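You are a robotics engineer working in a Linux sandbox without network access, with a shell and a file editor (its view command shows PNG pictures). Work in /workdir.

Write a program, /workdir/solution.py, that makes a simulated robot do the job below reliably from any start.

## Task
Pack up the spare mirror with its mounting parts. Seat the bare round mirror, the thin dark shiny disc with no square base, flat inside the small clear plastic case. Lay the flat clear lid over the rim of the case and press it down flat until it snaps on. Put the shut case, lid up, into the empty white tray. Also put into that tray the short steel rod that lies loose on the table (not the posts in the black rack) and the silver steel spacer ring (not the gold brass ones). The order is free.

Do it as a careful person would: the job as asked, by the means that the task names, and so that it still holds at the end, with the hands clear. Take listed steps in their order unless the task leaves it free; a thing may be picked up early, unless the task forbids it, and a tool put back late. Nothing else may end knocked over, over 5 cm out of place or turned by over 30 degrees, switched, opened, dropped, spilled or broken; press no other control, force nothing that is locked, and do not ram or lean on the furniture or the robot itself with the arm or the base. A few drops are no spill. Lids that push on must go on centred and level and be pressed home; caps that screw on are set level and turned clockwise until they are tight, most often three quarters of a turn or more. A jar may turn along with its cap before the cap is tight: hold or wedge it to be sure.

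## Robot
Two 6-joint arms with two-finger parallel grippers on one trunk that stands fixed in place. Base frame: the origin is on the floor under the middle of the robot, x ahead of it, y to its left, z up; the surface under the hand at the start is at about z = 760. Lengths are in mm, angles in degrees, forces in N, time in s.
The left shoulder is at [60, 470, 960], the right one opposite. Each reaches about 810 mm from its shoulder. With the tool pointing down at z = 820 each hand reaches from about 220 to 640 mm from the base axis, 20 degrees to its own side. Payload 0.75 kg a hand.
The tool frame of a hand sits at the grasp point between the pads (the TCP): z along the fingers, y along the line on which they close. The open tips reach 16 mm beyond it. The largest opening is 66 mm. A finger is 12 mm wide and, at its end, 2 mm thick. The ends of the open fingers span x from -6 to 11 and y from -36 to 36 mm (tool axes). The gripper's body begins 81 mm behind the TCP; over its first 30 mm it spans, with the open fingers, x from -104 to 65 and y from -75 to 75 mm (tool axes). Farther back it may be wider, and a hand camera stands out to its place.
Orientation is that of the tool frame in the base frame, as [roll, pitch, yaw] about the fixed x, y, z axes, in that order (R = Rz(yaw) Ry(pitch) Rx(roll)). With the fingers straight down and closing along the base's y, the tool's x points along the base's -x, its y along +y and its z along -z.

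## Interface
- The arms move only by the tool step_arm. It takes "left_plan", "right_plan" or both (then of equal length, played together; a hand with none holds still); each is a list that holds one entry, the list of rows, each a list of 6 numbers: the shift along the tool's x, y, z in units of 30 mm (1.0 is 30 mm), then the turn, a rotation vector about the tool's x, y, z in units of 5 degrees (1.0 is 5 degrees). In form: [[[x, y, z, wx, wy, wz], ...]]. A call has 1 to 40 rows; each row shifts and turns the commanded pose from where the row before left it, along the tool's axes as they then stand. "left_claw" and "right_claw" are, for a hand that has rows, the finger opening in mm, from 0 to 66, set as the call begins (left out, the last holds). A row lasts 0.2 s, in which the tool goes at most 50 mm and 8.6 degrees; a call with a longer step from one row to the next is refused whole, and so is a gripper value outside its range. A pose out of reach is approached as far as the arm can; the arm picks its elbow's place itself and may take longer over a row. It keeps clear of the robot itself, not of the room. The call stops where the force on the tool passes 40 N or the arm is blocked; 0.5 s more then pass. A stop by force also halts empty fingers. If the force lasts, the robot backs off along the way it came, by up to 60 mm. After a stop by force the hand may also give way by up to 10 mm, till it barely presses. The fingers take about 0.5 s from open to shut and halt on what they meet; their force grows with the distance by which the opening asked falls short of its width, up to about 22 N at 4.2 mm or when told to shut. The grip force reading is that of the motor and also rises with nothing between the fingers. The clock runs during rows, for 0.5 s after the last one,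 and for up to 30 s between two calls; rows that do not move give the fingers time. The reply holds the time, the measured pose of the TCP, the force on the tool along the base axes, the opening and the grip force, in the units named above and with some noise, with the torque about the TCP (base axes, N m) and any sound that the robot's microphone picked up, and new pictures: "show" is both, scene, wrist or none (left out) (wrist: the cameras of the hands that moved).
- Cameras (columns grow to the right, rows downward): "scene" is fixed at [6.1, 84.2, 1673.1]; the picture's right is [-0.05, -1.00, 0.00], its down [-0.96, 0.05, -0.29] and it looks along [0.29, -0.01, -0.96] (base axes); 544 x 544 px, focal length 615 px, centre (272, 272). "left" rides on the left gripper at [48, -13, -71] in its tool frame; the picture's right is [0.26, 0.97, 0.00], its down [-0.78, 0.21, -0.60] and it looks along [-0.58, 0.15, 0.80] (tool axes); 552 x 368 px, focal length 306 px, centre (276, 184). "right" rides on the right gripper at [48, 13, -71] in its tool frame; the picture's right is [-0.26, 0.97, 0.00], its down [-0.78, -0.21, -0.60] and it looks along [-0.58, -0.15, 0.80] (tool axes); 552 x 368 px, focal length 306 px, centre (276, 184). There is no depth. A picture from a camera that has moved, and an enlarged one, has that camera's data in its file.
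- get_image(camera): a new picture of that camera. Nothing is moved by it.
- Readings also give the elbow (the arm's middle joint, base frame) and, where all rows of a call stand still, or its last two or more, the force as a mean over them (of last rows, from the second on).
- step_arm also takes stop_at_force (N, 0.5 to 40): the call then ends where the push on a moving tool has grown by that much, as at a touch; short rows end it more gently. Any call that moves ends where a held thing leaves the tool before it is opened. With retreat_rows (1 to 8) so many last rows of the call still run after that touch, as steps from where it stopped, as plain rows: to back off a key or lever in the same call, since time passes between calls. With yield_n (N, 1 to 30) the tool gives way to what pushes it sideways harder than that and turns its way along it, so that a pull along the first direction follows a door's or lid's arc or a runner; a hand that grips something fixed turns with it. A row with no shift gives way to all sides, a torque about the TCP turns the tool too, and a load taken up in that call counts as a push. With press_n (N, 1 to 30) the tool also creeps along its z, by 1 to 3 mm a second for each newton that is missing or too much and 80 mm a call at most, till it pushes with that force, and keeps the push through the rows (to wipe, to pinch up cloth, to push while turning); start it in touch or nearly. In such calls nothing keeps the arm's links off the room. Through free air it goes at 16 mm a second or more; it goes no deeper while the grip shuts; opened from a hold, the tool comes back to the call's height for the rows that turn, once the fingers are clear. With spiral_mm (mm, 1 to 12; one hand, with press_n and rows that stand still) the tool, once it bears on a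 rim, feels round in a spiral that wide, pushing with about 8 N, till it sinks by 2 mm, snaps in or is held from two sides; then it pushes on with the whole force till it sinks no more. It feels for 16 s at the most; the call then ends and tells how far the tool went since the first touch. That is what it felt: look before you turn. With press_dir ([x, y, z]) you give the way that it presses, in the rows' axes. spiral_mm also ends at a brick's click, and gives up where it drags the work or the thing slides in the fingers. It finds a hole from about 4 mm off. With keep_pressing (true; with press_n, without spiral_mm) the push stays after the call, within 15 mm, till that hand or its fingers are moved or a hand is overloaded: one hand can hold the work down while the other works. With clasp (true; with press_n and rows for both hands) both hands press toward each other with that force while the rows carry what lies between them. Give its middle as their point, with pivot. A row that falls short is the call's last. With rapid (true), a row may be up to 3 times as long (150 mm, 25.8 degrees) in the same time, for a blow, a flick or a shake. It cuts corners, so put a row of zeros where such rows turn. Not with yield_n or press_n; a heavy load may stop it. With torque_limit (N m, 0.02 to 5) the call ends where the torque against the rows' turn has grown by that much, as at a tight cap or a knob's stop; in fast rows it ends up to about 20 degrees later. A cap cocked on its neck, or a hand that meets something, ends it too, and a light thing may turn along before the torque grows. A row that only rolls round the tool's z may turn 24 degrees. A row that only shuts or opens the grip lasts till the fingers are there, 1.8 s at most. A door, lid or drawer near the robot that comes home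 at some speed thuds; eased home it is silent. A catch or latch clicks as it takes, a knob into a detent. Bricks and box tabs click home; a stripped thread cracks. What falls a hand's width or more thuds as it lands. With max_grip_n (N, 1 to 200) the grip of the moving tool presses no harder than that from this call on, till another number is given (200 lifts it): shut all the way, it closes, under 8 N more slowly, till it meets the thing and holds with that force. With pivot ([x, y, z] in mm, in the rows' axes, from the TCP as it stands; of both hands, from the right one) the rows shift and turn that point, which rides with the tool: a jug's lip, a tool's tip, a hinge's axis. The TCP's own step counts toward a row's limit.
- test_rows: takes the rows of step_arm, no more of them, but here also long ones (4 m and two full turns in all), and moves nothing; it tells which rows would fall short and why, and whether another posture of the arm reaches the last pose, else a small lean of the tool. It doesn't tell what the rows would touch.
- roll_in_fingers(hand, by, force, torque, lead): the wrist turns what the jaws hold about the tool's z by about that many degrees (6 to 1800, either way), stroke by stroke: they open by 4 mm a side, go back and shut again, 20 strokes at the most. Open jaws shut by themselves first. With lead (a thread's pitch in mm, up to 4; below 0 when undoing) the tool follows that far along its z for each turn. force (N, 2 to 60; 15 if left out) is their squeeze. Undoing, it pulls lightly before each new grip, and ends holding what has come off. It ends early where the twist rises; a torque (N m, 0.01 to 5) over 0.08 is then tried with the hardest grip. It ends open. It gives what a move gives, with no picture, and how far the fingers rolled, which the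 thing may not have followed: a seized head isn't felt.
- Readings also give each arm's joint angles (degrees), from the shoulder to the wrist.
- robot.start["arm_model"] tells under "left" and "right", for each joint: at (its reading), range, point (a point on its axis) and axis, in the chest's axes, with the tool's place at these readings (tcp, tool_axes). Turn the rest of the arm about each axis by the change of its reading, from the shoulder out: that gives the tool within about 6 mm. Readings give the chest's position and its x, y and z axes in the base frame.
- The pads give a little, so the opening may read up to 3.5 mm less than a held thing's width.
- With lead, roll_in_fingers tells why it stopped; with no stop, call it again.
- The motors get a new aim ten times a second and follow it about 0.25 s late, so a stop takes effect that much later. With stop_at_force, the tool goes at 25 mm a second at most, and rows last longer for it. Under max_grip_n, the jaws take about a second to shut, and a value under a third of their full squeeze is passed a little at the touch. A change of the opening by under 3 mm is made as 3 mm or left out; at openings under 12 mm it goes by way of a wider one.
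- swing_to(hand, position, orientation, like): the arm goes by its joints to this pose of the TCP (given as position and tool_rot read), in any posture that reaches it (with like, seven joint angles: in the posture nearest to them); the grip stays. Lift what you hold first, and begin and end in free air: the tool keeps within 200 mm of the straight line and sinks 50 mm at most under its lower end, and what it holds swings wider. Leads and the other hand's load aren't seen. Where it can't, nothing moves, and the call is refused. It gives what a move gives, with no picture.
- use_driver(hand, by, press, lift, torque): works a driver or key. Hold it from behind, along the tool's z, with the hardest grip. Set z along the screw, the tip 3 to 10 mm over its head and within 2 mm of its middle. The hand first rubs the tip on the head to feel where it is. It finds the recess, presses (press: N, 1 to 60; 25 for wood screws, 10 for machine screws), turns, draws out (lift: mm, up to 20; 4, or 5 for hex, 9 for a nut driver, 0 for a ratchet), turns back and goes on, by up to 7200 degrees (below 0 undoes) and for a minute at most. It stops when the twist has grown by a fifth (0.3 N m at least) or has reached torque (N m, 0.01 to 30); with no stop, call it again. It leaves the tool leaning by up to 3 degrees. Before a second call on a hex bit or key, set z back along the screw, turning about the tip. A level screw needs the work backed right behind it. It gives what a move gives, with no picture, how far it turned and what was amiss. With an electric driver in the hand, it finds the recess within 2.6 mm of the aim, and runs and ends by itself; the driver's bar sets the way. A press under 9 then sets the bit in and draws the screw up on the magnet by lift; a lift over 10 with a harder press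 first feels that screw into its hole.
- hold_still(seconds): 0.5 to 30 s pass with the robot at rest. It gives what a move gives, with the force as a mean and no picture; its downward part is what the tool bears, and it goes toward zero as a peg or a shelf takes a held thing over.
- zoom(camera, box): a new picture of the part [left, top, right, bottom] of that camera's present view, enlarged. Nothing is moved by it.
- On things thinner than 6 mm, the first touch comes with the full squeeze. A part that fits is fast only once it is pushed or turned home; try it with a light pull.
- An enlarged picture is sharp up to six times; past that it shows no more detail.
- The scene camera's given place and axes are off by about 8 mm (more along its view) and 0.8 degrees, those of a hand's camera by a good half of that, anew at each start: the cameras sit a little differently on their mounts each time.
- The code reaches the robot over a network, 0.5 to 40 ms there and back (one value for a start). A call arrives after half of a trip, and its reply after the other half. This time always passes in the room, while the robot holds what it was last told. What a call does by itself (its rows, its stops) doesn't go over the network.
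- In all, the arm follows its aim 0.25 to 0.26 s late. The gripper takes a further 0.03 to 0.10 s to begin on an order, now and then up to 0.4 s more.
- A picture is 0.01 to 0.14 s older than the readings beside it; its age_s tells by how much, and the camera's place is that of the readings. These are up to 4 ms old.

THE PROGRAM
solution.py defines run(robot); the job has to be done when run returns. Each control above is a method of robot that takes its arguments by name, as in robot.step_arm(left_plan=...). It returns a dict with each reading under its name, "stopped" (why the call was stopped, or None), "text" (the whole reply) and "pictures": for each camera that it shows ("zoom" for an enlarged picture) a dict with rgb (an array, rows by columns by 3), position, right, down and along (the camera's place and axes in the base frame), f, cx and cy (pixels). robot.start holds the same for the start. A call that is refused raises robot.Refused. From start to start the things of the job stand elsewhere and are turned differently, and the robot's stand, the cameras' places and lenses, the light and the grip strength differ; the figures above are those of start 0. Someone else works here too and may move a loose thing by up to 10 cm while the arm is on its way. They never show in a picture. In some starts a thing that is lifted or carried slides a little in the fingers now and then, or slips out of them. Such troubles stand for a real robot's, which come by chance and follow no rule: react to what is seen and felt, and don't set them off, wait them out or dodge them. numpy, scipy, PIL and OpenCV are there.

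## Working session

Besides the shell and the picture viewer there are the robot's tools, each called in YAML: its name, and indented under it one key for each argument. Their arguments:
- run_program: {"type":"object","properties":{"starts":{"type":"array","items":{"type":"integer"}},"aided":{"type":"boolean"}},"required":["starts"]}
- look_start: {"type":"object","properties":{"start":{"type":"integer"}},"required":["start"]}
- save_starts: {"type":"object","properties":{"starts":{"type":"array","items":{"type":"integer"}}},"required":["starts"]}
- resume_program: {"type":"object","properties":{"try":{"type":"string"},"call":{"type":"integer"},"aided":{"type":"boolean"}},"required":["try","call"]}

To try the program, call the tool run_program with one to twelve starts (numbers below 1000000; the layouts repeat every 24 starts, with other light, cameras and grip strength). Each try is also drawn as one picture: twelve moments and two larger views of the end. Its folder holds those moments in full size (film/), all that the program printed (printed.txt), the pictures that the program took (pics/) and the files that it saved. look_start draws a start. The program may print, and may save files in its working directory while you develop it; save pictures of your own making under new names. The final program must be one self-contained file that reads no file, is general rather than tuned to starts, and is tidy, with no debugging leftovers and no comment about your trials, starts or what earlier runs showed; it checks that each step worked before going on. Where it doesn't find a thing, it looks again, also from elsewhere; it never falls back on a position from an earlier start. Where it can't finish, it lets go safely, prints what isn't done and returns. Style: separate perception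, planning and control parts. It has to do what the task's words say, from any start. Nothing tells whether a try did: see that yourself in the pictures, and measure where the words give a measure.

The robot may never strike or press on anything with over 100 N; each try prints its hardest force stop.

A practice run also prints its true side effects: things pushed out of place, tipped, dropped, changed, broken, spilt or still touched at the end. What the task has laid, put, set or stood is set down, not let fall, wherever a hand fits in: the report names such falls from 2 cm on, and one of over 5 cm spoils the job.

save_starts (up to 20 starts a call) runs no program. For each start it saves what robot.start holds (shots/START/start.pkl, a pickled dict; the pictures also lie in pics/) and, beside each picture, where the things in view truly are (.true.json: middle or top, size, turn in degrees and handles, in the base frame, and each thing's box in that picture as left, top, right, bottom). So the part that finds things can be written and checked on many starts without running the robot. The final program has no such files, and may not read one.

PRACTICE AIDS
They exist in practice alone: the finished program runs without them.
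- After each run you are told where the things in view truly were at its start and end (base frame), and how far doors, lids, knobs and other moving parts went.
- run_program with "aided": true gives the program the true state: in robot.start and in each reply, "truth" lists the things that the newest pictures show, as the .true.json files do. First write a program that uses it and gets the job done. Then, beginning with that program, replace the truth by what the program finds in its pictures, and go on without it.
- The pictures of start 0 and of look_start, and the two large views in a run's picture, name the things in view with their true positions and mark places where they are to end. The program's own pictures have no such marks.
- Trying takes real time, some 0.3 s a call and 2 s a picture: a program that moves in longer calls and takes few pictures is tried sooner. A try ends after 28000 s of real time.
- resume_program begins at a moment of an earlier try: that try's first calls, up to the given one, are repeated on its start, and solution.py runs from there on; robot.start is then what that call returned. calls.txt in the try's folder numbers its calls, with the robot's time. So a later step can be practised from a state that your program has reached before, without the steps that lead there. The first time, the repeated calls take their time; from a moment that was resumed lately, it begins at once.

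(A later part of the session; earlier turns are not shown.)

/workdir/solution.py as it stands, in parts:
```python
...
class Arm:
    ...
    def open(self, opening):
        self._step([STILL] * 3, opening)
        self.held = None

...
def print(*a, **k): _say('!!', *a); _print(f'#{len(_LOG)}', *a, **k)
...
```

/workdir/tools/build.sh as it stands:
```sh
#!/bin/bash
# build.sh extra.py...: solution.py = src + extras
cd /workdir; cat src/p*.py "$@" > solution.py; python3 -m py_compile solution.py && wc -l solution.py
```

```bash
cd /workdir; cat src/p1_view.py src/p2_board.py src/p3_edges.py
```

```text
# --------------------------------------------------------------------------------------
# Perception: pictures and the hole grid of the table
# --------------------------------------------------------------------------------------

class View:
    """A picture with its camera. `pose` has the picture's right, down and along as axes."""

    def __init__(self, picture):
        axes = np.column_stack([picture["right"], picture["down"], picture["along"]])
        self.pose = pose(Rotation.from_matrix(axes).as_matrix(), picture["position"])
        self.f = float(picture["f"])
        self.centre = np.array([picture["cx"], picture["cy"]]) - 0.5
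        self.rgb = np.asarray(picture["rgb"], np.float32)
        self.tone = np.log(self.rgb + 25)
        self.valid = np.ones(self.rgb.shape[:2], np.uint8)

    @property
    def eye(self):
        return self.pose[:3, 3]

    def project(self, points, camera=None):
        local = apply(inverse(self.pose if camera is None else camera), points)
        return self.centre + self.f * local[..., :2] / np.maximum(local[..., 2:], 1.0)

    def on_plane(self, pixels, z, camera=None):
        camera = self.pose if camera is None else camera
        rays = at_height((np.asarray(pixels, float) - self.centre) / self.f, 1) @ camera[:3, :3].T
        return camera[:2, 3] + rays[..., :2] * (z - camera[2, 3]) / np.minimum(rays[..., 2:], -1e-3)

    def pixels_per_mm(self, point):
        return self.f / np.maximum((np.asarray(point) - self.eye) @ self.pose[:3, 2], 1.0)

    def shows(self, pixels, margin=2):
        rows, cols = self.valid.shape
        u, v = np.rint(pixels[..., 0]).astype(int), np.rint(pixels[..., 1]).astype(int)
        inside = (u >= margin) & (v >= margin) & (u < cols - margin) & (v < rows - margin)
        return inside & (self.valid[np.clip(v, 0, rows - 1), np.clip(u, 0, cols - 1)] > 0)

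    def past_trunk(self):
        """This view, which is from well above, without the part that the robot's trunk takes up."""
        view, pixels = copy.copy(self), np.indices(self.valid.shape[::-1]).T
        view.valid = self.valid * (self.on_plane(pixels, TRUNK_TOP)[..., 0] > TRUNK_FRONT)
        return view

    def flatten(self, grid, z):
        """The picture as seen from straight above on the level z, and where it is valid."""
        pixels = self.project(at_height(grid.points(), z)).astype(np.float32)
        image = cv2.remap(self.rgb, pixels, None, cv2.INTER_LINEAR, borderMode=cv2.BORDER_REPLICATE)
        return image, self.shows(pixels)


class Grid:
    """A raster over the table: rows run along x, columns along y."""

    def __init__(self, low, high, step):
        self.low, self.step = np.array(low, float), step
        self.shape = tuple(np.ceil((np.array(high) - self.low) / step).astype(int))

    def points(self):
        return self.place(np.moveaxis(np.indices(self.shape), 0, -1))

    def place(self, index):
        return self.low + self.step * np.asarray(index, float)

    def index(self, xy):
        return (np.asarray(xy, float) - self.low) / self.step


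def blur(image, sigma):
    return cv2.GaussianBlur(image, (0, 0), sigma)


def disc(radius):
    size = 2 * int(round(radius)) + 1
    return cv2.getStructuringElement(cv2.MORPH_ELLIPSE, (size, size))


def find_holes(view, grid):
    """Pixels and looks (small patches) of the tapped holes that a view shows on the grid."""
    image, valid = view.flatten(grid, TABLE)
    grey = blur(np.log(image[..., :2].mean(2) + 8), 0.7 / grid.step)
    bright = cv2.morphologyEx(grey, cv2.MORPH_CLOSE, disc(7 / grid.step))
    depth = bright - grey
    smooth = blur(depth, 1.5 / grid.step)
    reach = int(round(6 / grid.step))
    usable = cv2.erode(valid.astype(np.uint8), disc(reach + 1), borderValue=0) > 0
    peaks = (smooth == cv2.dilate(smooth, disc(9 / grid.step))) & (smooth > 0.18)
    offsets = np.moveaxis(np.indices((2 * reach + 1,) * 2), 0, -1) - reach
    places = []
    for i, j in np.argwhere(peaks & usable & (bright > np.log(40))):
        patch = depth[i - reach:i + reach + 1, j - reach:j + reach + 1]
        weight = np.maximum(patch - 0.55 * smooth[i, j], 0)
        middle = np.tensordot(weight, offsets, 2) / weight.sum()
        area = np.count_nonzero(weight) * grid.step ** 2
        if area < 85 and np.abs(middle).max() * grid.step < 2:
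            places.append(grid.place(middle + (i, j)))
    places = np.reshape(places, (-1, 2))
    around = Grid((-4.5, -4.5), (4.6, 4.6), 1.5).points().reshape(-1, 2)
    looks = ndimage.map_coordinates(depth, grid.index(places[:, None] + around).T, order=1).T
    return view.project(at_height(places, TABLE)), looks / (looks.mean(1, keepdims=True) + 0.15)


def photograph(robot, places, camera=None):
    """A scene view that is pieced together from enlargements over these places of the table."""
    whole = robot.get_image(camera="scene")["pictures"]["scene"]
    view = View(whole)
    view.pose = view.pose if camera is None else camera
    rows, cols = view.valid.shape
    points = at_height(places, TABLE + 10)
    side = int(min(rows, cols, TILE * np.median(view.pixels_per_mm(points))))
    scale = cols / side
    rgb = cv2.resize(view.rgb, None, fx=scale, fy=scale, interpolation=cv2.INTER_CUBIC)
    centre = scale * np.array([whole["cx"], whole["cy"]])
    pixels = view.project(points)
    pixels = pixels[view.shows(pixels, 4)]
    corners = np.stack(np.meshgrid(np.linspace(0, cols - side, 40), np.linspace(0, rows - side, 40)),
                       -1).reshape(-1, 2).astype(int)
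    while len(pixels):
        spare = side / 2 - 2 - np.abs(pixels - corners[:, None] - side / 2).max(2)
        outermost = np.linalg.norm(pixels - pixels.mean(0), axis=1).argmax()
        gain = ((spare >= 0) * (1 + 0.01 * np.sqrt(np.abs(spare)))).sum(1)
        best = (gain * (spare[:, outermost] >= 0)).argmax()
        left, top = (int(x) for x in corners[best])
        tile = robot.zoom(camera="scene", box=[left, top, left + side, top + side])["pictures"]["zoom"]
        ratio = scale * whole["f"] / tile["f"]
        shift = centre - 0.5 - ratio * (np.array([tile["cx"], tile["cy"]]) - 0.5)
        matrix, size = np.column_stack([ratio * np.eye(2), shift]), rgb.shape[1::-1]
        inner = np.pad(np.ones(np.subtract(tile["rgb"].shape[:2], 10), np.float32), 5)
        share = blur(cv2.warpAffine(inner, matrix, size), 1.5)[..., None]
        rgb += share * (cv2.warpAffine(np.float32(tile["rgb"]), matrix, size, flags=cv2.INTER_CUBIC,
                                       borderMode=cv2.BORDER_REPLICATE) - rgb)
        pixels = pixels[(spare[best] < 0) & (np.arange(len(pixels)) != outermost)]
    sharp = View({**whole, "rgb": np.clip(rgb, 0, 255), "f": scale * whole["f"],
                  "cx": centre[0], "cy": centre[1]})
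    sharp.pose = view.pose
    return sharp


def gauss_newton(residuals, start, steps, rounds=3):
    """Least squares with numeric derivatives. Returns the solution and its covariance."""
    x = np.array(start, float)
    for _ in range(rounds):
        r = residuals(x)
        jac = np.column_stack([(residuals(x + d) - r) / d.sum() for d in np.diag(steps)])
        cov = np.linalg.inv(jac.T @ jac)
        x -= cov @ (jac.T @ r)
    return x, cov


TWIST_STEPS = np.r_[[1e-2] * 3, [1e-4] * 3]


class Board:
    """The table's hole grid, mapped by the scene camera; it locates the hand cameras."""

    def __init__(self, views, grid):
        """Maps the holes, and corrects the given views, which all share one camera."""
        found = [find_holes(view, grid) for view in views]
        seen = np.vstack([view.on_plane(pixels, TABLE) for view, (pixels, _) in zip(views, found)])
        looks = np.vstack([look for _, look in found])
        if len(seen) < 40:
            raise Trouble("the scene camera does not show the table's holes")
        links = seen[cKDTree(seen).query_pairs(1.1 * HOLE_PITCH, output_type="ndarray")]
        links = (links[:, 0] - links[:, 1]) @ [1, 1j]
        turn = np.angle((links[np.abs(links) > 0.9 * HOLE_PITCH] ** 4).sum()) / 4
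        self.axes, self.origin = HOLE_PITCH * rot_z(turn)[:2, :2], np.zeros(2)
        self.holes, self.no_look = {}, np.full(looks.shape[1], np.nan)
        middle = np.median(seen, 0)
        self.origin = self._phase(seen[np.linalg.norm(seen - middle, axis=1) < 90])
        first, pixels = views[0], views[0].project(at_height(seen, TABLE))
        camera, good, _ = self._fit(first, pixels, first.pose, middle, (90, 160, 260, 700, 700))
        drift = (first.on_plane(pixels[good], TABLE, camera) - seen[good]).mean(0)
        shift = 0.3 * drift + 0.7 * (camera[:2, 3] - first.eye[:2])
        self.origin = self.origin - shift
        self.scene_pose = nudged(camera, np.r_[-shift, 0, 0, 0, 0])
        places = first.on_plane(pixels[good], TABLE, self.scene_pose)
        for view in views:
            view.pose = self.scene_pose
        groups = {}
        for node, place, look in zip(self._nodes(places), places, looks[good]):
            groups.setdefault(tuple(node), []).append([*place, *look])
        self.holes = {node: np.mean(group, 0) for node, group in groups.items()}
        self.front = np.percentile(places[:, 0], 2) - HOLE_PITCH / 2  # the table's near edge

    def _lattice(self, places):
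        return (places - self.origin) @ self.axes / HOLE_PITCH ** 2

    def _nodes(self, places):
        return np.rint(self._lattice(places)).astype(int)

    def _phase(self, places):
        """The common offset of these places from the grid."""
        turns = np.exp(2j * np.pi * self._lattice(places)).sum(0)
        return self.axes @ (np.angle(turns) / (2 * np.pi))

    def _mapped(self, places):
        """Place and look of the hole nearest to each place; the look is NaN if unmapped."""
        return np.array([self.holes[node] if node in self.holes
                         else np.r_[self.origin + self.axes @ node, self.no_look]
                         for node in map(tuple, self._nodes(places))])

    def _fit(self, view, pixels, camera, seed, radii):
        """Fits the camera to the holes, growing outward from the seed."""
        start, good, spread = camera, np.zeros(len(pixels), bool), np.full(6, np.inf)
        prior = np.r_[[8.0] * 3, [4 * DEG] * 3]
        twist = np.zeros(6)
        for k, radius in enumerate(radii):
            places = view.on_plane(pixels, TABLE, camera)
            mapped = self._mapped(places)
            miss = np.linalg.norm(places - mapped[:, :2], axis=1)
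            last = k >= len(radii) - 2
            good = (np.linalg.norm(places - seed, axis=1) < radius) & (miss < (3 if last else 6))
            if good.sum() < 3:
                break
            slant = np.linalg.norm(at_height(places, TABLE) - camera[:3, 3], axis=1)
            sigma = np.hypot(np.where(np.isnan(mapped[:, 2]), 0.9, 0.25),
                             0.3 * slant ** 2 / (view.f * (camera[2, 3] - TABLE)))
            sigma = np.hypot(sigma, miss * (0.6 if last else 0.3))[good, None]

            def residuals(x):
                seen = view.on_plane(pixels[good], TABLE, nudged(start, x))
                return np.r_[((seen - mapped[good, :2]) / sigma).ravel(), x / prior]

            twist, cov = gauss_newton(residuals, twist, TWIST_STEPS, 2)
            camera, spread = nudged(start, twist), np.sqrt(np.diag(cov))
        return camera, good, spread

    def locate(self, view, doubt):
        """Corrects a hand view's pose, whose place is good to about `doubt`. True on success."""
        ahead = view.pose[:2, 2] / np.linalg.norm(view.pose[:2, 2])
        height = view.eye[2] - TABLE
        middle, half = view.eye[:2] + 0.9 * height * ahead, 60 + 1.1 * height
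        pixels, looks = find_holes(view, Grid(middle - half, middle + half, 0.75))
        if len(pixels) < 8:
            return False
        seen = view.on_plane(pixels, TABLE)
        fits = []
        for forward, side in ((0.4, 0), (0.9, 0), (0.3, -0.5), (0.3, 0.5)):
            spot = view.eye[:2] + height * (forward * ahead + side * ahead[::-1] * (-1, 1))
            near = seen[np.argsort(np.linalg.norm(seen - spot, axis=1))[:9]]
            camera = nudged(view.pose, np.r_[-self._phase(near), 0, 0, 0, 0])
            fits.append(self._fit(view, pixels, camera, near.mean(0), (50, 80, 120, 200, 400)))
            if fits[-1][1].mean() > 0.75:
                break
        camera, good, _ = max(fits, key=lambda fit: fit[1].sum())
        if good.sum() < max(8, 0.4 * len(good)):
            return False
        camera = self._right_cell(view, pixels[good], looks[good], camera, doubt)
        camera, good, spread = self._fit(view, pixels, camera, middle, (400, 400, 400))
        twist = twist_between(view.pose, camera)
        if (good.sum() < 8 or spread[3:].max() > 0.6 * DEG or np.linalg.norm(twist[3:]) > 12 * DEG
                or np.linalg.norm(twist[:3]) > 4 * doubt):
            return False
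        view.pose = camera
        return True

    def _right_cell(self, view, pixels, looks, camera, doubt):
        """Of the poses that differ by whole pitches, the one whose holes look as mapped."""
        places = view.on_plane(pixels, TABLE, camera)
        best, best_score = camera, -np.inf
        for cell in itertools.product((-2, -1, 0, 1, 2), repeat=2):
            shift = self.axes @ cell
            mapped = self._mapped(places + shift)[:, 2:]
            known = ~np.isnan(mapped[:, 0])
            score = -0.5 * np.sum((camera[:2, 3] + shift - view.eye[:2]) ** 2) / doubt ** 2
            if known.sum() >= 8:
                a, b = (x[known] - x[known].mean(0) for x in (mapped, looks))
                likeness = np.corrcoef(a.ravel(), b.ravel())[0, 1]
                score += min(known.sum(), 40) * max(likeness, 0) ** 2
            if score > best_score:
                best, best_score = nudged(camera, np.r_[shift, 0, 0, 0, 0]), score
        return best

    def open_share(self, places):
        """The share of these places at which the scene camera saw bare table."""
        places = places[places[:, 0] > self.front]
        return np.sum(~np.isnan(self._mapped(places)[:, 2])) / len(places) if len(places) else 0.0


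# --------------------------------------------------------------------------------------
# Perception: fitting wire models to edges
# --------------------------------------------------------------------------------------
# A wire is an array of short 3D strokes, shaped (n, 2, 3), along the edges of a thing.

def strokes(corners, spacing):
    """A wire along a polyline."""
    corners = np.asarray(corners, float)
    along = np.r_[0, np.cumsum(np.linalg.norm(np.diff(corners, axis=0), axis=1))]
    count = max(1, int(round(along[-1] / spacing)))
    at = (np.arange(count)[:, None] + [0.4, 0.6]) * along[-1] / count
    return np.stack([np.interp(at, along, corners[:, k]) for k in range(3)], -1)


def edge_profiles(view, wire, reach):
    """Crisp-edge strength across each stroke, with the strokes' pixels and normals."""
    ends = view.project(wire)
    middle, tangent = ends.mean(1), ends[:, 1] - ends[:, 0]
    tangent /= np.linalg.norm(tangent, axis=1, keepdims=True) + 1e-9
    normal = tangent[:, ::-1] * (1, -1)
    offsets = np.arange(-reach - 4, reach + 4.1, 0.5)
    pixels = middle[:, None] + offsets[:, None] * normal[:, None]
    tone = np.mean([cv2.remap(view.tone, (pixels + k * tangent[:, None]).astype(np.float32), None,
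                              cv2.INTER_LINEAR, borderMode=cv2.BORDER_REPLICATE)
                    for k in (-2, -1, 0, 1, 2)], 0)
    fine, coarse = (ndimage.gaussian_filter1d(tone, s, axis=1, order=1) for s in (1.2, 4.0))
    strength = np.linalg.norm(fine, axis=2) - np.linalg.norm(coarse, axis=2)
    shown = view.shows(pixels)
    return middle, normal, offsets, np.maximum(2 * strength, 0) * shown, shown[:, len(offsets) // 2]


def fit_wire(view, wire_of, doubt, slack):
    """Moves a wire model onto the edges, which lie within about `slack` mm of it.

    `wire_of(values)` builds the wire; the values start at zero and may be off by `doubt`.
    """
    values = np.zeros(len(doubt))
    for widths in ((1.0, 0.8, 0.6, 0.45), (0.35, 0.25, 0.15, 0.0, 0.0)):
        base, wire = values, wire_of(values)
        span = min(slack * float(view.pixels_per_mm(wire.mean((0, 1)))), 20)
        middle, normal, offsets, strength, shown = edge_profiles(
            view, wire, np.ceil(2 * span * widths[0]))
        jac = np.column_stack([
            ((view.project(wire_of(base + d)).mean(1) - middle) * normal).sum(1) / d.sum()
            for d in np.diag(doubt * 1e-3)])[shown]
        peaks = strength >= ndimage.maximum_filter1d(strength, 3, axis=1)
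        power = (ndimage.maximum_filter1d(peaks, 3, axis=1) * strength ** 2
                 / (0.2 * ndimage.maximum_filter1d(strength, 5, axis=1) ** 1.5 + 0.015 ** 2))[shown]
        for width in widths:
            sigma = max(width * span, 0.9)
            pull = power * np.exp(-0.5 * ((offsets - (jac @ (values - base))[:, None]) / sigma) ** 2)
            total = pull.sum(1) + 1e-9
            weight = total / (total + 0.7) / sigma ** 2
            values = base + np.linalg.solve(
                np.diag(doubt ** -2) + jac.T @ (jac * weight[:, None]),
                jac.T @ (weight * (pull @ offsets) / total) - base / doubt ** 2)
    return values


def scan_wire(view, wire_of, limits, contrast):
    """The values, tried all over a grid within these limits, that put a wire best on the edges."""
    wire = wire_of(np.zeros(len(limits)))
    pixels = view.project(wire).mean(1)
    moves = np.array([view.project(wire_of(d)).mean(1) - pixels for d in np.diag(limits)])
    sizes = np.linalg.norm(moves, axis=2)[:, view.shows(pixels)].max(1, initial=0)
    _, normal, offsets, strength, shown = edge_profiles(view, wire, np.ceil(sizes.sum()))
    counts = 2 * np.minimum(np.ceil(sizes / 1.3), 14).astype(int) + 1
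    grid = np.array(list(itertools.product(*(np.linspace(-1, 1, n) * (n > 1) for n in counts))), np.float32)
    hits = ndimage.maximum_filter1d(strength / (strength + contrast), 3, axis=1)[shown]
    index = 2 * (grid @ np.float32((moves * normal).sum(2)[:, shown]) - offsets[0])
    score = hits[np.arange(len(hits)), np.clip(np.rint(index).astype(int), 0, len(offsets) - 1)].sum(1)
    return limits * grid[np.argmax(score - 0.02 * len(hits) * (grid ** 2).sum(1))]


def wire_support(view, wire, contrast):
    """The share of the visible wire that lies on edges of this contrast, and the visible share."""
    _, _, offsets, strength, shown = edge_profiles(view, wire, 1)
    hits = np.minimum(strength[shown][:, np.abs(offsets) <= 1].max(1) / contrast, 1)
    return hits.sum() / max(len(hits), 12), shown.mean()


def box_wire(length, width, z, corner, spacing=2.0):
    """The four straight sides of a rounded rectangle, running anticlockwise."""
    a, b = length / 2, width / 2
    c, d = a - corner, b - corner
    sides = (((a, -d), (a, d)), ((c, b), (-c, b)), ((-a, d), (-a, -d)), ((-c, -b), (c, -b)))
    return np.concatenate([strokes(at_height(side, z), spacing) for side in sides])


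def circle_wire(radius, z, count=40):
    angles = (np.arange(count)[:, None] + [0.4, 0.6]) * 2 * np.pi / count
    return at_height(radius * np.stack([np.cos(angles), np.sin(angles)], -1), z)


def sideways(wire, eye):
    """Unit vectors across each stroke as the eye sees it; outward on an anticlockwise wire."""
    across = np.cross(wire[:, 1] - wire[:, 0], eye - wire[:, 0])
    return (across / np.linalg.norm(across, axis=1, keepdims=True))[:, None]


def faces(wire, eye):
    """Where the upright wall under an anticlockwise wire faces the eye."""
    return sideways(wire, eye)[:, 0, 2] < 0
```

```bash
cd /workdir; cat src/p4_things.py
```

```text
# --------------------------------------------------------------------------------------
# Perception: the things of the job
# --------------------------------------------------------------------------------------

@dataclass(frozen=True)
class Kind:
    """Shape of a thing. Its frame has the origin under its middle and x along its length."""
    name: str
    length: float
    width: float
    height: float
    contrast: float  # how strong its edges are at least
    sure: float  # the share of them that must show, for it to be taken as found
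    round: bool = False


MIRROR = Kind("mirror", 25.4, 25.4, 6.0, 0.06, 0.8, round=True)
SPACER = Kind("spacer ring", 25.0, 25.0, 11.0, 0.08, 0.86, round=True)
ROD = Kind("rod", 50.0, 12.7, 12.7, 0.2, 0.86)
LID = Kind("lid", 72.0, 52.0, 6.5, 0.035, 0.9)
CASE = Kind("case", 70.0, 50.0, 22.0, 0.05, 0.88)
TRAY = Kind("tray", 150.0, 110.0, 18.0, 0.04, 0.85)
KINDS = (TRAY, CASE, LID, ROD, SPACER, MIRROR)
FLOOR = {TRAY: 3.8, CASE: 4.0}  # height of a container's floor
SPACER_BORE = 6.6
RIB_HEIGHT, RIB_PLACE = 4.0, 29.75  # the lid's plate stands on two ribs, which go into the case
WALL = {CASE: 3.0, TRAY: 2.0}
TAPER = {CASE: 0.3, TRAY: 3.0}  # how far the foot stands back from the rim


def wire_of(kind, eye):
    """The edges of a thing as an eye sees them, both in the thing's frame."""
    if kind.round:
        top = circle_wire(kind.width / 2, kind.height - 0.4)
        foot = (top * (1, 1, 0) + (0, 0, 0.4))[faces(top, eye)]
        parts = [top, foot]
        if kind is SPACER:
            parts.append(circle_wire(SPACER_BORE / 2, kind.height, 12))
    elif kind is ROD:
        radius, half = kind.width / 2, kind.length / 2
        axis = strokes([[1 - half, 0, radius], [half - 1, 0, radius]], 2.0)
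        parts = [axis + side * radius * sideways(axis, eye) for side in (-1, 1)]
        for side in (-1, 1):
            end = circle_wire(radius - 0.3, 0, 24)[..., [2, 0, 1]] + (side * half, 0, radius)
            outward = np.abs(sideways(end, eye)[:, 0, 0]) > 0.6
            lit = ((end[:, 0] - (side * half, 0, radius)) * (eye - end[:, 0])).sum(1) > 0
            parts.append(end[outward & (lit != (side * eye[0] > half))])
    elif kind is LID:
        top = box_wire(kind.length, kind.width, kind.height - 0.2, 2)
        parts = [top - faces(top, eye)[:, None, None] * (0, 0, kind.height - 0.2 - RIB_HEIGHT)]
        for middle, side in itertools.product((-RIB_PLACE, RIB_PLACE), (-1, 1)):
            x = middle + 1.1 * side
            z = 0.4 if side * (eye[0] - x) > 0 else RIB_HEIGHT
            parts.append(strokes([[x, -14, z], [x, 14, z]], 3.0))
    else:
        wall, corner = WALL[kind], 0.07 * kind.length
        rim = box_wire(kind.length - wall, kind.width - wall, kind.height - 0.7, corner,
                       kind.length / 35)
        foot = box_wire(kind.length - wall, kind.width - wall, 1.0, corner, kind.length / 35)
        foot = foot + (wall / 2 - TAPER[kind]) * sideways(foot, np.array([0, 0, 1e6]))
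        across = 1.1 * sideways(rim, eye)
        near = faces(foot, eye)
        parts = [foot[near], (rim + across)[near == (kind is TRAY)], rim - across]
    return np.concatenate(parts)


def top_outline(kind):
    """The level outline by which a thing is searched for."""
    if kind.round:
        return circle_wire(kind.width / 2, kind.height, 36)
    if kind is ROD:
        return box_wire(kind.length, kind.width, kind.height / 2, 2, 3.0)
    inset = WALL.get(kind, 0)
    return box_wire(kind.length - inset, kind.width - inset, kind.height - inset / 2,
                    0.05 * kind.length, kind.length / 14)


@dataclass(frozen=True, eq=False)
class Thing:
    kind: Kind
    pose: np.ndarray
    support: float = 1.0  # share of its visible edges that were seen
    shown: float = 1.0  # share of its edges that were in view

    @property
    def xy(self):
        return self.pose[:2, 3]

    @property
    def foot(self):
        return self.pose[2, 3]

    @property
    def yaw(self):
        return heading(self.pose)

    def wire(self, view):
        return wire_of(self.kind, apply(inverse(self.pose), view.eye))

    def edges(self, view):
        return apply(self.pose, self.wire(view))

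    def hull(self, view, margin=0.0):
        """The pixels of its outline, widened by this many mm."""
        kind = self.kind
        if kind.round:
            ring = circle_wire(kind.width / 2 + margin, 0, 24).mean(1)
        else:
            ring = box_wire(kind.length + 2 * margin, kind.width + 2 * margin, 0, 0.5).mean(1)
        pixels = view.project(apply(self.pose, np.vstack([ring, ring + (0, 0, kind.height)])))
        return cv2.convexHull(pixels.astype(np.float32))[:, 0]

    def distance(self, xy):
        """How far places lie outside its footprint; negative inside."""
        local = np.abs((np.asarray(xy) - self.xy) @ rot_z(self.yaw)[:2, :2])
        if self.kind.round:
            return np.linalg.norm(local, axis=-1) - self.kind.width / 2
        over = local - (self.kind.length / 2, self.kind.width / 2)
        return np.linalg.norm(np.maximum(over, 0), axis=-1) + np.minimum(over.max(-1), 0)


def lying(kind, xy, yaw, foot=TABLE):
    return Thing(kind, pose(rot_z(yaw), [xy[0], xy[1], foot]))


def footprint(kind, step=4.0):
    """Points all over the underside of a thing, in its frame."""
    xs, ys = (np.linspace(-size / 2, size / 2, int(size / step) + 2) for size in (kind.length, kind.width))
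    points = at_height(np.stack(np.meshgrid(xs, ys), -1).reshape(-1, 2), 0)
    if kind.round:
        points /= np.maximum(np.linalg.norm(points, axis=1, keepdims=True) / (kind.width / 2), 1)
    return points


FLAT = (2.0, 2.0, 0.05, 1e-4, 1e-4, 3 * DEG)  # doubt of a thing that lies on a known level
HELD = (2.0, 0.3, 0.4, 0.3 * DEG, 0.7 * DEG, 0.5 * DEG)  # and of one between the fingers


def refine(thing, view, doubt=FLAT, slacks=(2.5, 1.0)):
    """The thing, moved onto its edges in the view. `doubt` is along and about its own axes."""
    doubt = np.array(doubt)
    if thing.kind.round:
        doubt[5] = 1e-4
    for slack in slacks:
        wire, start = thing.wire(view), thing.pose

        def placed(values):
            return start @ pose(rot(values[3:]), values[:3])

        end = placed(fit_wire(view, lambda values: apply(placed(values), wire), doubt, slack))
        thing = Thing(thing.kind, end, *wire_support(view, apply(end, wire), thing.kind.contrast))
    return thing


def settle(thing, view, reach):
    """The thing at the place within this reach where it fits the view best."""
    wire = thing.wire(view)

    def placed(values):
        return thing.pose @ pose(rot_z(values[2]), (values[0], values[1], 0))

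    turn = 0 if thing.kind.round else reach / thing.kind.length
    values = scan_wire(view, lambda values: apply(placed(values), wire), np.array([reach, reach, turn]),
                       2 * thing.kind.contrast)
    return refine(Thing(thing.kind, placed(values)), view, slacks=(1.2, 0.8))


def as_held(load, view):
    """A held thing as the view shows it; it has slid in the fingers if that fits clearly better."""
    firm, wire = refine(load, view, HELD), load.wire(view)
    play = min(load.kind.height / 2, 8)

    def placed(values):
        return load.pose @ pose(rot([0, values[2], 0]), (values[0], 0, values[1] - 0.8 * play))

    values = scan_wire(view, lambda values: apply(placed(values), wire), np.array([6, play, 8 * DEG]),
                       2 * load.kind.contrast)
    slid = refine(Thing(load.kind, placed(values)), view, HELD, slacks=(1.2, 0.8))
    if slid.support > max(firm.support + 0.15, 0.8):
        return slid
    return firm if load.kind is LID else load


class EdgeMap:
    """Crisp edges of a view by direction, on one level, for searching outlines.

    The table's texture is soft, so crisp edges stand out even where a clear part is faint.
    """
    DIRECTIONS = 18

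    def __init__(self, view, low, high, level):
        self.view, self.level, self.grid = view.past_trunk(), level, Grid(low, high, 1.0)
        rows, cols = self.grid.shape
        fine_grid = Grid(self.grid.low - 0.25, self.grid.low - 0.3 + (rows, cols), 0.5)
        image, valid = self.view.flatten(fine_grid, level)
        tone = np.log(image + 25)
        slopes = [[cv2.Sobel(blur(tone, sigma), cv2.CV_32F, dx, 1 - dx, ksize=1) / 2
                   for dx in (0, 1)] for sigma in (0.6, 2.0)]
        strengths = []
        for angle in np.arange(self.DIRECTIONS) * np.pi / self.DIRECTIONS:
            c, s = float(np.cos(angle)), float(np.sin(angle))
            line = np.zeros((9, 9), np.float32)
            for t in range(-4, 5):
                line[4 + round(-s * t), 4 + round(c * t)] += 1 / 9
            fine, coarse = (cv2.filter2D(cv2.addWeighted(a, c, b, s, 0), -1, line) for a, b in slopes)
            ones = np.ones((1, 3), np.float32)
            crisp = (np.sqrt(cv2.transform(fine * fine, ones))
                     - 1.3 * np.sqrt(cv2.transform(coarse * coarse, ones)))
            strengths.append(np.maximum(crisp, 0) * valid)
        floor = 0.008 + 1.5 * blur(np.mean(strengths, 0), 5)
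        self.edges = []
        for strength in strengths:
            share = cv2.dilate(strength ** 2 / (strength ** 2 + floor ** 2), np.ones((3, 3)))
            self.edges.append(cv2.resize(share, (cols, rows), interpolation=cv2.INTER_AREA))
        self.valid = cv2.resize(np.float32(valid), (cols, rows), interpolation=cv2.INTER_AREA)

    def search(self, kind, count=12):
        """The best few places for the outline of this kind."""
        outline, eye = top_outline(kind), self.view.eye
        scale = (eye[2] - self.level) / (eye[2] - TABLE - outline[0, 0, 2])
        yaws = [0.0] if kind.round else np.arange(0, np.pi, 3.0 / kind.length)
        pad = int(kind.length * scale)
        rows, cols = self.grid.shape
        layers = [np.pad(edge + 0.35 * (1 - self.valid), pad, constant_values=0.2)
                  for edge in self.edges]
        best, best_yaw = np.zeros((rows, cols), np.float32), np.zeros((rows, cols), np.float32)
        for yaw in yaws:
            turned = scale * outline[..., :2] @ rot_z(yaw)[:2, :2].T
            normals = np.angle((turned[:, 1] - turned[:, 0]) @ [1, 1j]) + np.pi / 2
            total = np.zeros((rows, cols), np.float32)
            for (i, j), k in zip(np.rint(turned.mean(1)).astype(int) + pad,
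                                 np.rint(normals * self.DIRECTIONS / np.pi).astype(int)):
                total += layers[k % self.DIRECTIONS][i:i + rows, j:j + cols]
            best_yaw[total > best] = yaw
            best = np.maximum(best, total)
        found = []
        for _ in range(count):
            i, j = np.unravel_index(best.argmax(), best.shape)
            xy = eye[:2] + (self.grid.place((i, j)) - eye[:2]) / scale
            found.append(replace(lying(kind, xy, best_yaw[i, j]), support=best[i, j] / len(outline)))
            cv2.circle(best, (int(j), int(i)), 7, 0, -1)
        return found


def colours_at(view, pixels):
    pixels = np.reshape(pixels, (-1, 2))
    pixels = np.rint(pixels[view.shows(pixels)]).astype(int)
    return view.rgb[pixels[:, 1], pixels[:, 0]]


def colours_around(thing, view, margins):
    rings = [thing.hull(view, margin) for margin in margins]
    rings = [at_height(np.vstack([ring, ring[:1]]), 0) for ring in rings]
    return colours_at(view, np.vstack([strokes(ring, 2.0)[:, 0, :2] for ring in rings]))


def bore_share(ring, view):
    """How much of a bore's outline shows in the middle of a ring's top."""
    wire = apply(ring.pose, circle_wire(SPACER_BORE / 2, SPACER.height, 16))
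    shifts = itertools.product((-0.5, 0, 0.5), (-0.5, 0, 0.5), (0,))
    return max(wire_support(view, wire + shift, SPACER.contrast)[0] for shift in shifts)


def looks_right(thing, view):
    """Rules out look-alikes: parts on a base or in a rack, brass rings, print, a ring for a mirror."""
    if thing.kind in (TRAY, CASE, LID):
        return True
    close, wide = colours_around(thing, view, (2.5, 4, 6, 9, 12)), colours_around(thing, view, (15, 25, 35))
    own = colours_at(view, view.project(apply(thing.pose, footprint(thing.kind) * 0.8
                                              + (0, 0, thing.kind.height))))
    if min(len(close), len(wide), len(own)) < 10:
        return False
    table = np.percentile(wide, 70, axis=0) + 10

    def golden(colours):
        relative = (colours + 10) / table
        return relative[:, 2] < 0.68 * relative[:, :2].mean(1)

    if np.mean(golden(close) | (close.mean(1) < 0.4 * table.mean())) > 0.33:
        return False
    if thing.kind is ROD:
        return golden(own).mean() < 0.5
    if thing.kind is SPACER:
        pattern = wire_support(view, apply(thing.pose, circle_wire(8, SPACER.height, 24)), 0.2)[0]
        return golden(own).mean() < 0.5 and bore_share(thing, view) > 0.62 and pattern < 0.38
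    return bore_share(refine(Thing(SPACER, thing.pose), view), view) < 0.62


def level_for(kind, xy, others):
    """The height on which a thing rests here."""
    level = TABLE
    for other in others:
        if other.distance(xy) < -4 and other.kind in (TRAY, CASE, LID):
            sinks = other.kind in FLOOR and other.kind.width > kind.width
            if sinks or (other.kind, kind) == (CASE, LID) or kind.width < other.kind.width / 2:
                level = max(level, other.foot + (FLOOR[other.kind] if sinks else other.kind.height))
    return level


def fits_among(thing, others):
    """False if the thing would take up the place of another."""
    for other in others:
        if other.kind in (TRAY, CASE, LID) and other.kind.width > thing.kind.width + 5:
            continue
        if other.distance(thing.xy) < 0.3 * thing.kind.width and thing.kind.width < other.kind.width + 5:
            return False
    return True


def cuts_wall(thing, others):
    """True if a mirror would pass through the case's wall, whose edges can add up to a circle."""
    gaps = [other.distance(thing.xy) for other in others if other.kind is CASE]
    return thing.kind is MIRROR and any(2 - WALL[CASE] - MIRROR.width / 2 < gap < 8 for gap in gaps)


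def without(view, thing):
    """The view without the part that a thing takes up."""
    view = copy.copy(view)
    view.valid = cv2.fillConvexPoly(view.valid.copy(), np.rint(thing.hull(view, 1.5)).astype(np.int32), 0)
    return view


def past_rim(view, thing, others):
    """The view without what the tray's rim hides, if this is a low thing beside the tray."""
    for other in others:
        if other.kind is TRAY and thing.kind.height < TRAY.height and 0 < other.distance(thing.xy) < 25:
            return without(view, Thing(replace(TRAY, height=0), raised(other.pose, TRAY.height)))
    return view


def confinement(thing, board):
    """Zero with bare table all around a thing; it grows among the bench's equipment."""
    places = Grid(thing.xy - 130, thing.xy + 130, 10).points().reshape(-1, 2)
    return max(0.85 - board.open_share(places[np.abs(thing.distance(places) - 25) < 15]), 0)


def find(kind, edges, board, others, lenience=0.0):
    """The best match for this kind anywhere in the edge map, or None."""
    matches = []
    for guess in edges.search(kind):
        if not fits_among(guess, others):
            continue
        view = past_rim(edges.view, guess, others)
        thing = settle(lying(kind, guess.xy, guess.yaw, level_for(kind, guess.xy, others)), view, 6)
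        score = (thing.support - 0.25 * (1 - thing.shown) * kind.round - 0.15 * cuts_wall(thing, others)
                 - 0.35 * confinement(thing, board) * (thing.foot < TABLE + 2))
        if score > kind.sure - lenience and thing.shown > 0.45 and looks_right(thing, view):
            matches.append((score + 0.5 * guess.support, thing))
    return max(matches, key=lambda match: match[0])[1] if matches else None


def find_rod_in(tray, view, others):
    """The rod in the tray, or None. Its outline fades into the floor, but its gloss stands out."""
    floor, grid = tray.foot + FLOOR[TRAY], Grid(tray.xy - 95, tray.xy + 95, 1.0)
    level, places = floor + 0.7 * ROD.height, grid.points()
    image, valid = view.flatten(grid, level)
    at_rim = view.on_plane(view.project(at_height(places, level)), tray.foot + TRAY.height)
    free = np.uint8(valid & (tray.distance(at_rim) < -WALL[TRAY]) & (tray.distance(places) < -4))
    for other in others:
        if other is not tray and tray.distance(other.xy) < 0:
            outline = grid.index(view.on_plane(other.hull(view, 1.5), level))
            cv2.fillConvexPoly(free, np.rint(outline[:, ::-1]).astype(np.int32), 0)
    contrast = cv2.morphologyEx(np.log(image.mean(2) + 25), cv2.MORPH_GRADIENT, disc(2))
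    blobs, count = ndimage.label((contrast > 0.45) & (cv2.erode(free, disc(2)) > 0))
    for label in range(1, count + 1):
        points = places[blobs == label]
        if len(points) > 150:
            variances, axes = np.linalg.eigh(np.cov(points.T))
            width, length = np.sqrt(12 * variances)
            if 7 < width < 24 and abs(length - ROD.length) < 18:
                return lying(ROD, points.mean(0), np.arctan2(axes[1, 1], axes[0, 1]), floor)
    return None


def confirm(thing, view, vet=True):
    """The thing as the view shows it, if it is still about where it was; else None.

    To vet it for a look-alike, the view has to show its surroundings as well.
    """
    same = settle(thing, view, 8)
    if thing.kind is ROD:  # its gloss can pass for its side
        near = settle(thing, view, 2)
        same = near if near.support > same.support - 0.05 else same
    if same.shown < 0.12:
        return None
    if thing.kind is SPACER and thing.foot > TABLE + 2:  # its side fades into a plain floor
        return same if same.support > 0.55 else None
    if same.support > thing.kind.sure - 0.1 and (not vet or looks_right(same, view)):
        return same
    return None


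def is_gone(thing, view):
    """True if the view shows enough of a thing's place to tell that it is not there."""
    same = settle(thing, view, 4)
    return same.shown > 0.3 and same.support < 0.6


def is_just_there(thing, view):
    """True if the view shows a thing within a millimetre of its place."""
    edges, shifts = thing.edges(view), itertools.product((-0.7, 0, 0.7), (-0.7, 0, 0.7), (0,))
    return max(wire_support(view, edges + shift, thing.kind.contrast)[0] for shift in shifts) > 0.75


def centred(thing, hand):
    """A thing in the frame of the hand that has shut on it, and so centred and squared it."""
    local = inverse(hand) @ thing.pose
    turn = -wrap(heading(local), np.pi / 2 if thing.kind is ROD else np.pi)
    return Thing(thing.kind, nudged(local, np.array([0, -local[1, 3], 0, 0, 0, turn])))


def find_clutter(board, things, grid):
    """Holes of the table that something other than these things hides."""
    nodes = np.array(list(board.holes))
    low = nodes.min(0) - 3
    hidden = np.ones(nodes.max(0) - low + 4, bool)
    hidden[tuple((nodes - low).T)] = False
    places = board.origin + (np.moveaxis(np.indices(hidden.shape), 0, -1) + low) @ board.axes.T
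    inside = np.all((grid.index(places) > 12) & (grid.index(places) < np.subtract(grid.shape, 12)), -1)
    hidden &= inside & (places[..., 0] > board.front + HOLE_PITCH)
    for thing in things:
        hidden &= thing.distance(places) > 10 + 0.6 * thing.kind.height
    return places[hidden & (ndimage.uniform_filter(hidden * 9.0, 3) > 2.5)]
```

```bash
cd /workdir; cat src/p5_hand.py
```

```text
# --------------------------------------------------------------------------------------
# Perception: the hands
# --------------------------------------------------------------------------------------
# A hand's frame lies midway between its fingertips. z points up the fingers, y along the
# line on which they close, and the hand camera looks toward +x.

HAND_IN_TOOL = pose(np.diag([-1.0, 1, -1]), (2.8, 0, 17.0))
KNUCKLES = np.array(list(itertools.product((-14, 14), (-50, 50), (72,))), float)
BODY = at_height([(x, y) for x in (-28, 28) for y in (-78, -40, 40, 78)]  # its rail and housings
                 + [(x, y) for x in (-62, 60, 90, 120) for y in (-24, 0, 24)], 98)


def finger_section(opening, side, height):
    """Corners of a finger at this height over its tip: inner near, inner far, outer far, near."""
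    near, far = -4.87 - 0.207 * height, 4.87 + 0.349 * height
    inner = side * (opening / 2 + 0.094 * height)
    outer = side * (opening / 2 + 2.0 + 0.426 * height)
    return np.array([[near, inner, height], [far, inner, height],
                     [far, outer, height], [near, outer, height]])


def finger_outline(opening, height):
    """The fingers' outline as the hand camera sees it; the dark side is always the same."""
    parts = []
    for side in (-1, 1):
        tip, top = finger_section(opening, side, 0), finger_section(opening, side, height)
        for a, b in ((top[3], tip[3]), (tip[0], tip[1]), (tip[1], top[1])):
            parts.append(strokes([a, b][::-side], 1.0)[1:-1])
    return np.concatenate(parts)


def find_mount(view, mount, opening):
    """The camera's true pose on its hand, from the outline of the open fingers; or None."""
    def sample(image, pixels):
        return cv2.remap(image, pixels.astype(np.float32), None, cv2.INTER_LINEAR,
                         borderMode=cv2.BORDER_REPLICATE)

    def across(wire, camera):
        ends = view.project(wire, camera)
        tangent = ends[:, 1] - ends[:, 0]
        return ends.mean(1), tangent[:, ::-1] * (1, -1) / np.linalg.norm(tangent, axis=1)[:, None]

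    grey, wire = view.rgb[..., :2].mean(2), finger_outline(opening, 15)
    _, normal = across(wire, mount)
    shifts = np.array(list(itertools.product(np.arange(-14.0, 14.1), repeat=3)))
    pixels = view.project(wire.mean(1) - shifts[:, None], mount)
    dark = blur(np.clip(grey, 30, 90), 1)
    contrast = (sample(dark, pixels + 2 * normal) - sample(dark, pixels - 2 * normal)).mean(1)
    twist, prior = np.r_[shifts[contrast.argmax()], 0, 0, 0], np.r_[[4.0] * 3, [0.3 * DEG] * 3]
    offsets = np.arange(-5, 5.1, 0.25)
    for height in (15, 30, 30):
        wire = finger_outline(opening, height)
        middle, normal = across(wire, nudged(mount, twist))
        profiles = sample(grey, middle[:, None] + offsets[:, None] * normal[:, None])
        slopes = ndimage.gaussian_filter1d(profiles, 2.5, axis=1, order=1)
        miss = offsets[slopes.argmax(1)]
        good = (slopes.max(1) > 2.5) & (np.abs(miss) < 4.6) & view.shows(middle, 6)

        def residuals(x):
            moved = view.project(wire.mean(1), nudged(mount, x)) - middle
            return np.r_[(((moved * normal).sum(1) - miss) / np.hypot(0.5, miss))[good], x / prior]

        twist, _ = gauss_newton(residuals, twist, TWIST_STEPS, 2)
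    return nudged(mount, twist) if np.mean(good & (np.abs(miss) < 1.1)) > 0.55 else None


def mask_fingers(view, mount, opening):
    """Marks the part of a hand view that the fingers hide."""
    hidden = np.zeros_like(view.valid)
    for side in (-1, 1):
        finger = np.vstack([finger_section(opening, side, height) for height in (0, 62)])
        knuckle = np.array(list(itertools.product(
            (-18, 20), side * (opening / 2 + np.array([8, 46])), (55, 78))))
        for corners in (finger, knuckle):
            hull = cv2.convexHull(np.rint(view.project(corners, mount)).astype(np.int32))
            cv2.fillConvexPoly(hidden, hull, 1)
    view.valid = 1 - cv2.dilate(hidden, disc(4 * view.f / 306))


class Chain:
    """Kinematics of an arm: between joint readings and the pose that they give the hand."""

    def __init__(self, start, side):
        model = {key: np.array(value) for key, value in start["arm_model"][side].items()}
        chest = pose(np.transpose(start["chest axes"]), start["chest position"])
        self.used = used = np.linalg.norm(model["axis"], axis=1) > 0.5
        self.rest, self.limits = DEG * model["at"][used], DEG * model["range"][used]
        self.points = apply(chest, model["point"][used])
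        self.axes = model["axis"][used] @ chest[:3, :3].T
        self.axes /= np.linalg.norm(self.axes, axis=1, keepdims=True)
        tool = pose(Rotation.from_matrix(model["tool_axes"].T).as_matrix(), model["tcp"])
        self.hand = chest @ tool @ HAND_IN_TOOL
        self.shoulder, self.wrist = self.points[1], apply(inverse(self.hand), self.points[4])

    def forward(self, joints):
        """The hand's pose, and its twist for each joint's turn."""
        moved, axes, points = np.eye(4), [], []
        turns = rot(self.axes * (joints - self.rest)[:, None])
        for axis, point, turn in zip(self.axes, self.points, turns):
            axes.append(moved[:3, :3] @ axis)
            points.append(apply(moved, point))
            moved = moved @ pose(turn, point - turn @ point)
        hand = moved @ self.hand
        return hand, np.hstack([np.cross(axes, hand[:3, 3] - np.array(points)), axes]).T

    def solve(self, hand, near):
        """Joint angles for this pose, or None if it is out of reach."""
        joints = np.array(near, float)
        for _ in range(60):
            now, jac = self.forward(joints)
            step = np.linalg.lstsq(jac, twist_between(now, hand), rcond=None)[0]
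            joints += step * min(1, 0.3 / (np.abs(step).max() + 1e-12))
            if np.abs(step).max() < 1e-5:
                return wrap(joints)
        return None

    def posture(self, hand):
        """Joint angles for this pose in the arm's usual posture, or None."""
        def bearing(p):
            return np.angle((apply(p, self.wrist) - self.shoulder)[:2] @ [1, 1j])

        near = self.rest.copy()
        near[0] += wrap(bearing(hand) - bearing(self.hand)) * self.axes[0, 2]
        rough, jac = self.forward(near)
        near[5] += twist_between(rough, hand)[3:] @ jac[3:, 5]
        return self.solve(hand, near)

    def allows(self, joints):
        margin = 8 * DEG
        return bool(np.all((joints > self.limits[:, 0] + margin) & (joints < self.limits[:, 1] - margin)))


class PoseError:
    """How far a hand truly lies from its reading, learnt from camera fixes.

    A Gaussian process: joint offsets, sag and frame offsets, and a smooth remainder.
    """
    NOISE = np.r_[[0.3] * 3, [0.1 * DEG] * 3]
    REMAINDER = np.r_[[1.2] * 3, [0.3 * DEG] * 3]
    RANGE = DEG * np.array([25, 25, 30, 25, 30, 60])

    def __init__(self, chain):
        self.chain, self.fixes = chain, []
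        self.inverse, self.weights = np.zeros((0, 0)), np.zeros(0)

    def _effects(self, joints):
        hand, jac = self.chain.forward(joints)
        frame = np.eye(6)
        frame[:3, 3:] = np.cross(np.eye(3), hand[:3, 3] - (350, 0, TABLE)).T
        return np.hstack([jac * 2 * DEG, jac * jac[2] / 500 * DEG,
                          frame * np.r_[[7] * 3, [0.4 * DEG] * 3],
                          np.kron(np.eye(2), hand[:3, :3]) * np.r_[[1.5] * 3, [0.5 * DEG] * 3]])

    def _kernel(self, joints, effects):
        blocks = [effects @ other_effects.T + np.diag(self.REMAINDER ** 2)
                  * np.exp(-0.5 * np.sum(((joints - other) / self.RANGE) ** 2))
                  for other, other_effects, _ in self.fixes]
        return np.hstack([np.zeros((6, 0))] + blocks)

    def add(self, joints, true_pose):
        twist = twist_between(self.chain.forward(joints)[0], true_pose)
        self.fixes = self.fixes[-29:] + [(joints, self._effects(joints), twist)]
        age = np.arange(len(self.fixes))[::-1]
        noise = np.outer(1 + np.minimum(age, 2), self.NOISE).ravel()
        kernel = np.vstack([self._kernel(*fix[:2]) for fix in self.fixes])
        self.inverse = np.linalg.inv(kernel + np.diag(noise ** 2))
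        self.weights = self.inverse @ np.concatenate([fix[2] for fix in self.fixes])

    def twist(self, joints):
        return self._kernel(joints, self._effects(joints)) @ self.weights

    def joints_for(self, target):
        """Joint readings at which the hand truly has this pose; None if it is out of reach."""
        joints = self.chain.posture(target)
        for _ in range(3):
            if joints is not None:
                joints = self.chain.solve(nudged(target, -self.twist(joints)), joints)
        return joints if joints is not None and self.chain.allows(joints) else None

    def doubt(self, joints):
        """How far off the corrected position may still be."""
        effects = self._effects(joints)
        kernel = self._kernel(joints, effects)
        spread = effects @ effects.T + np.diag(self.REMAINDER ** 2) - kernel @ self.inverse @ kernel.T
        return float(np.sqrt(np.diag(spread)[:2].max()))
```

```bash
cd /workdir; tools/build.sh; awk 'length>110{print FILENAME": "FNR": "length}' solution.py; python3 - <<'E'
import ast,re,collections
src=open('/workdir/solution.py').read()
t=ast.parse(src)
names=collections.Counter(re.findall(r'[A-Za-z_]\w*',src))
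for n in ast.walk(t):
    if isinstance(n,(ast.FunctionDef,ast.ClassDef)) and names[n.name]<2: print('unused def',n.name)
    if isinstance(n,ast.Name) and isinstance(n.ctx,ast.Store) and names[n.id]<2: print('unused name',n.id,n.lineno)
    if isinstance(n,ast.Attribute) and isinstance(n.ctx,ast.Store) and names[n.attr]<2: print('unused attr',n.attr,n.lineno)
    if isinstance(n,(ast.Import,ast.ImportFrom)):
        for a in n.names:
            if names[a.asname or a.name]<2: print('unused import',a.name)
    if isinstance(n,ast.FunctionDef):
        used={x.id for x in ast.walk(n) if isinstance(x,ast.Name) and isinstance(x.ctx,ast.Load)}
        for a in n.args.args:
            if a.arg not in used and a.arg!='self': print('unused arg',n.name,a.arg)
        for x in ast.walk(n):
            if isinstance(x,ast.Name) and isinstance(x.ctx,ast.Store) and x.id not in used and x.id!='_': print('unused local',n.name,x.id)
E
grep -n -i "open(\|pickle\|truth\|debug\|trial\|start [0-9]\|TODO" solution.py; cp solution.py /tmp/final_candidate_1.py
```

```text
1991 solution.py
1508:    def open(self, opening):
1863:        arm.open(grip_of(kind, grasp).release)
1913:            arm.open(grip_of(load.kind, grasp).release)
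```

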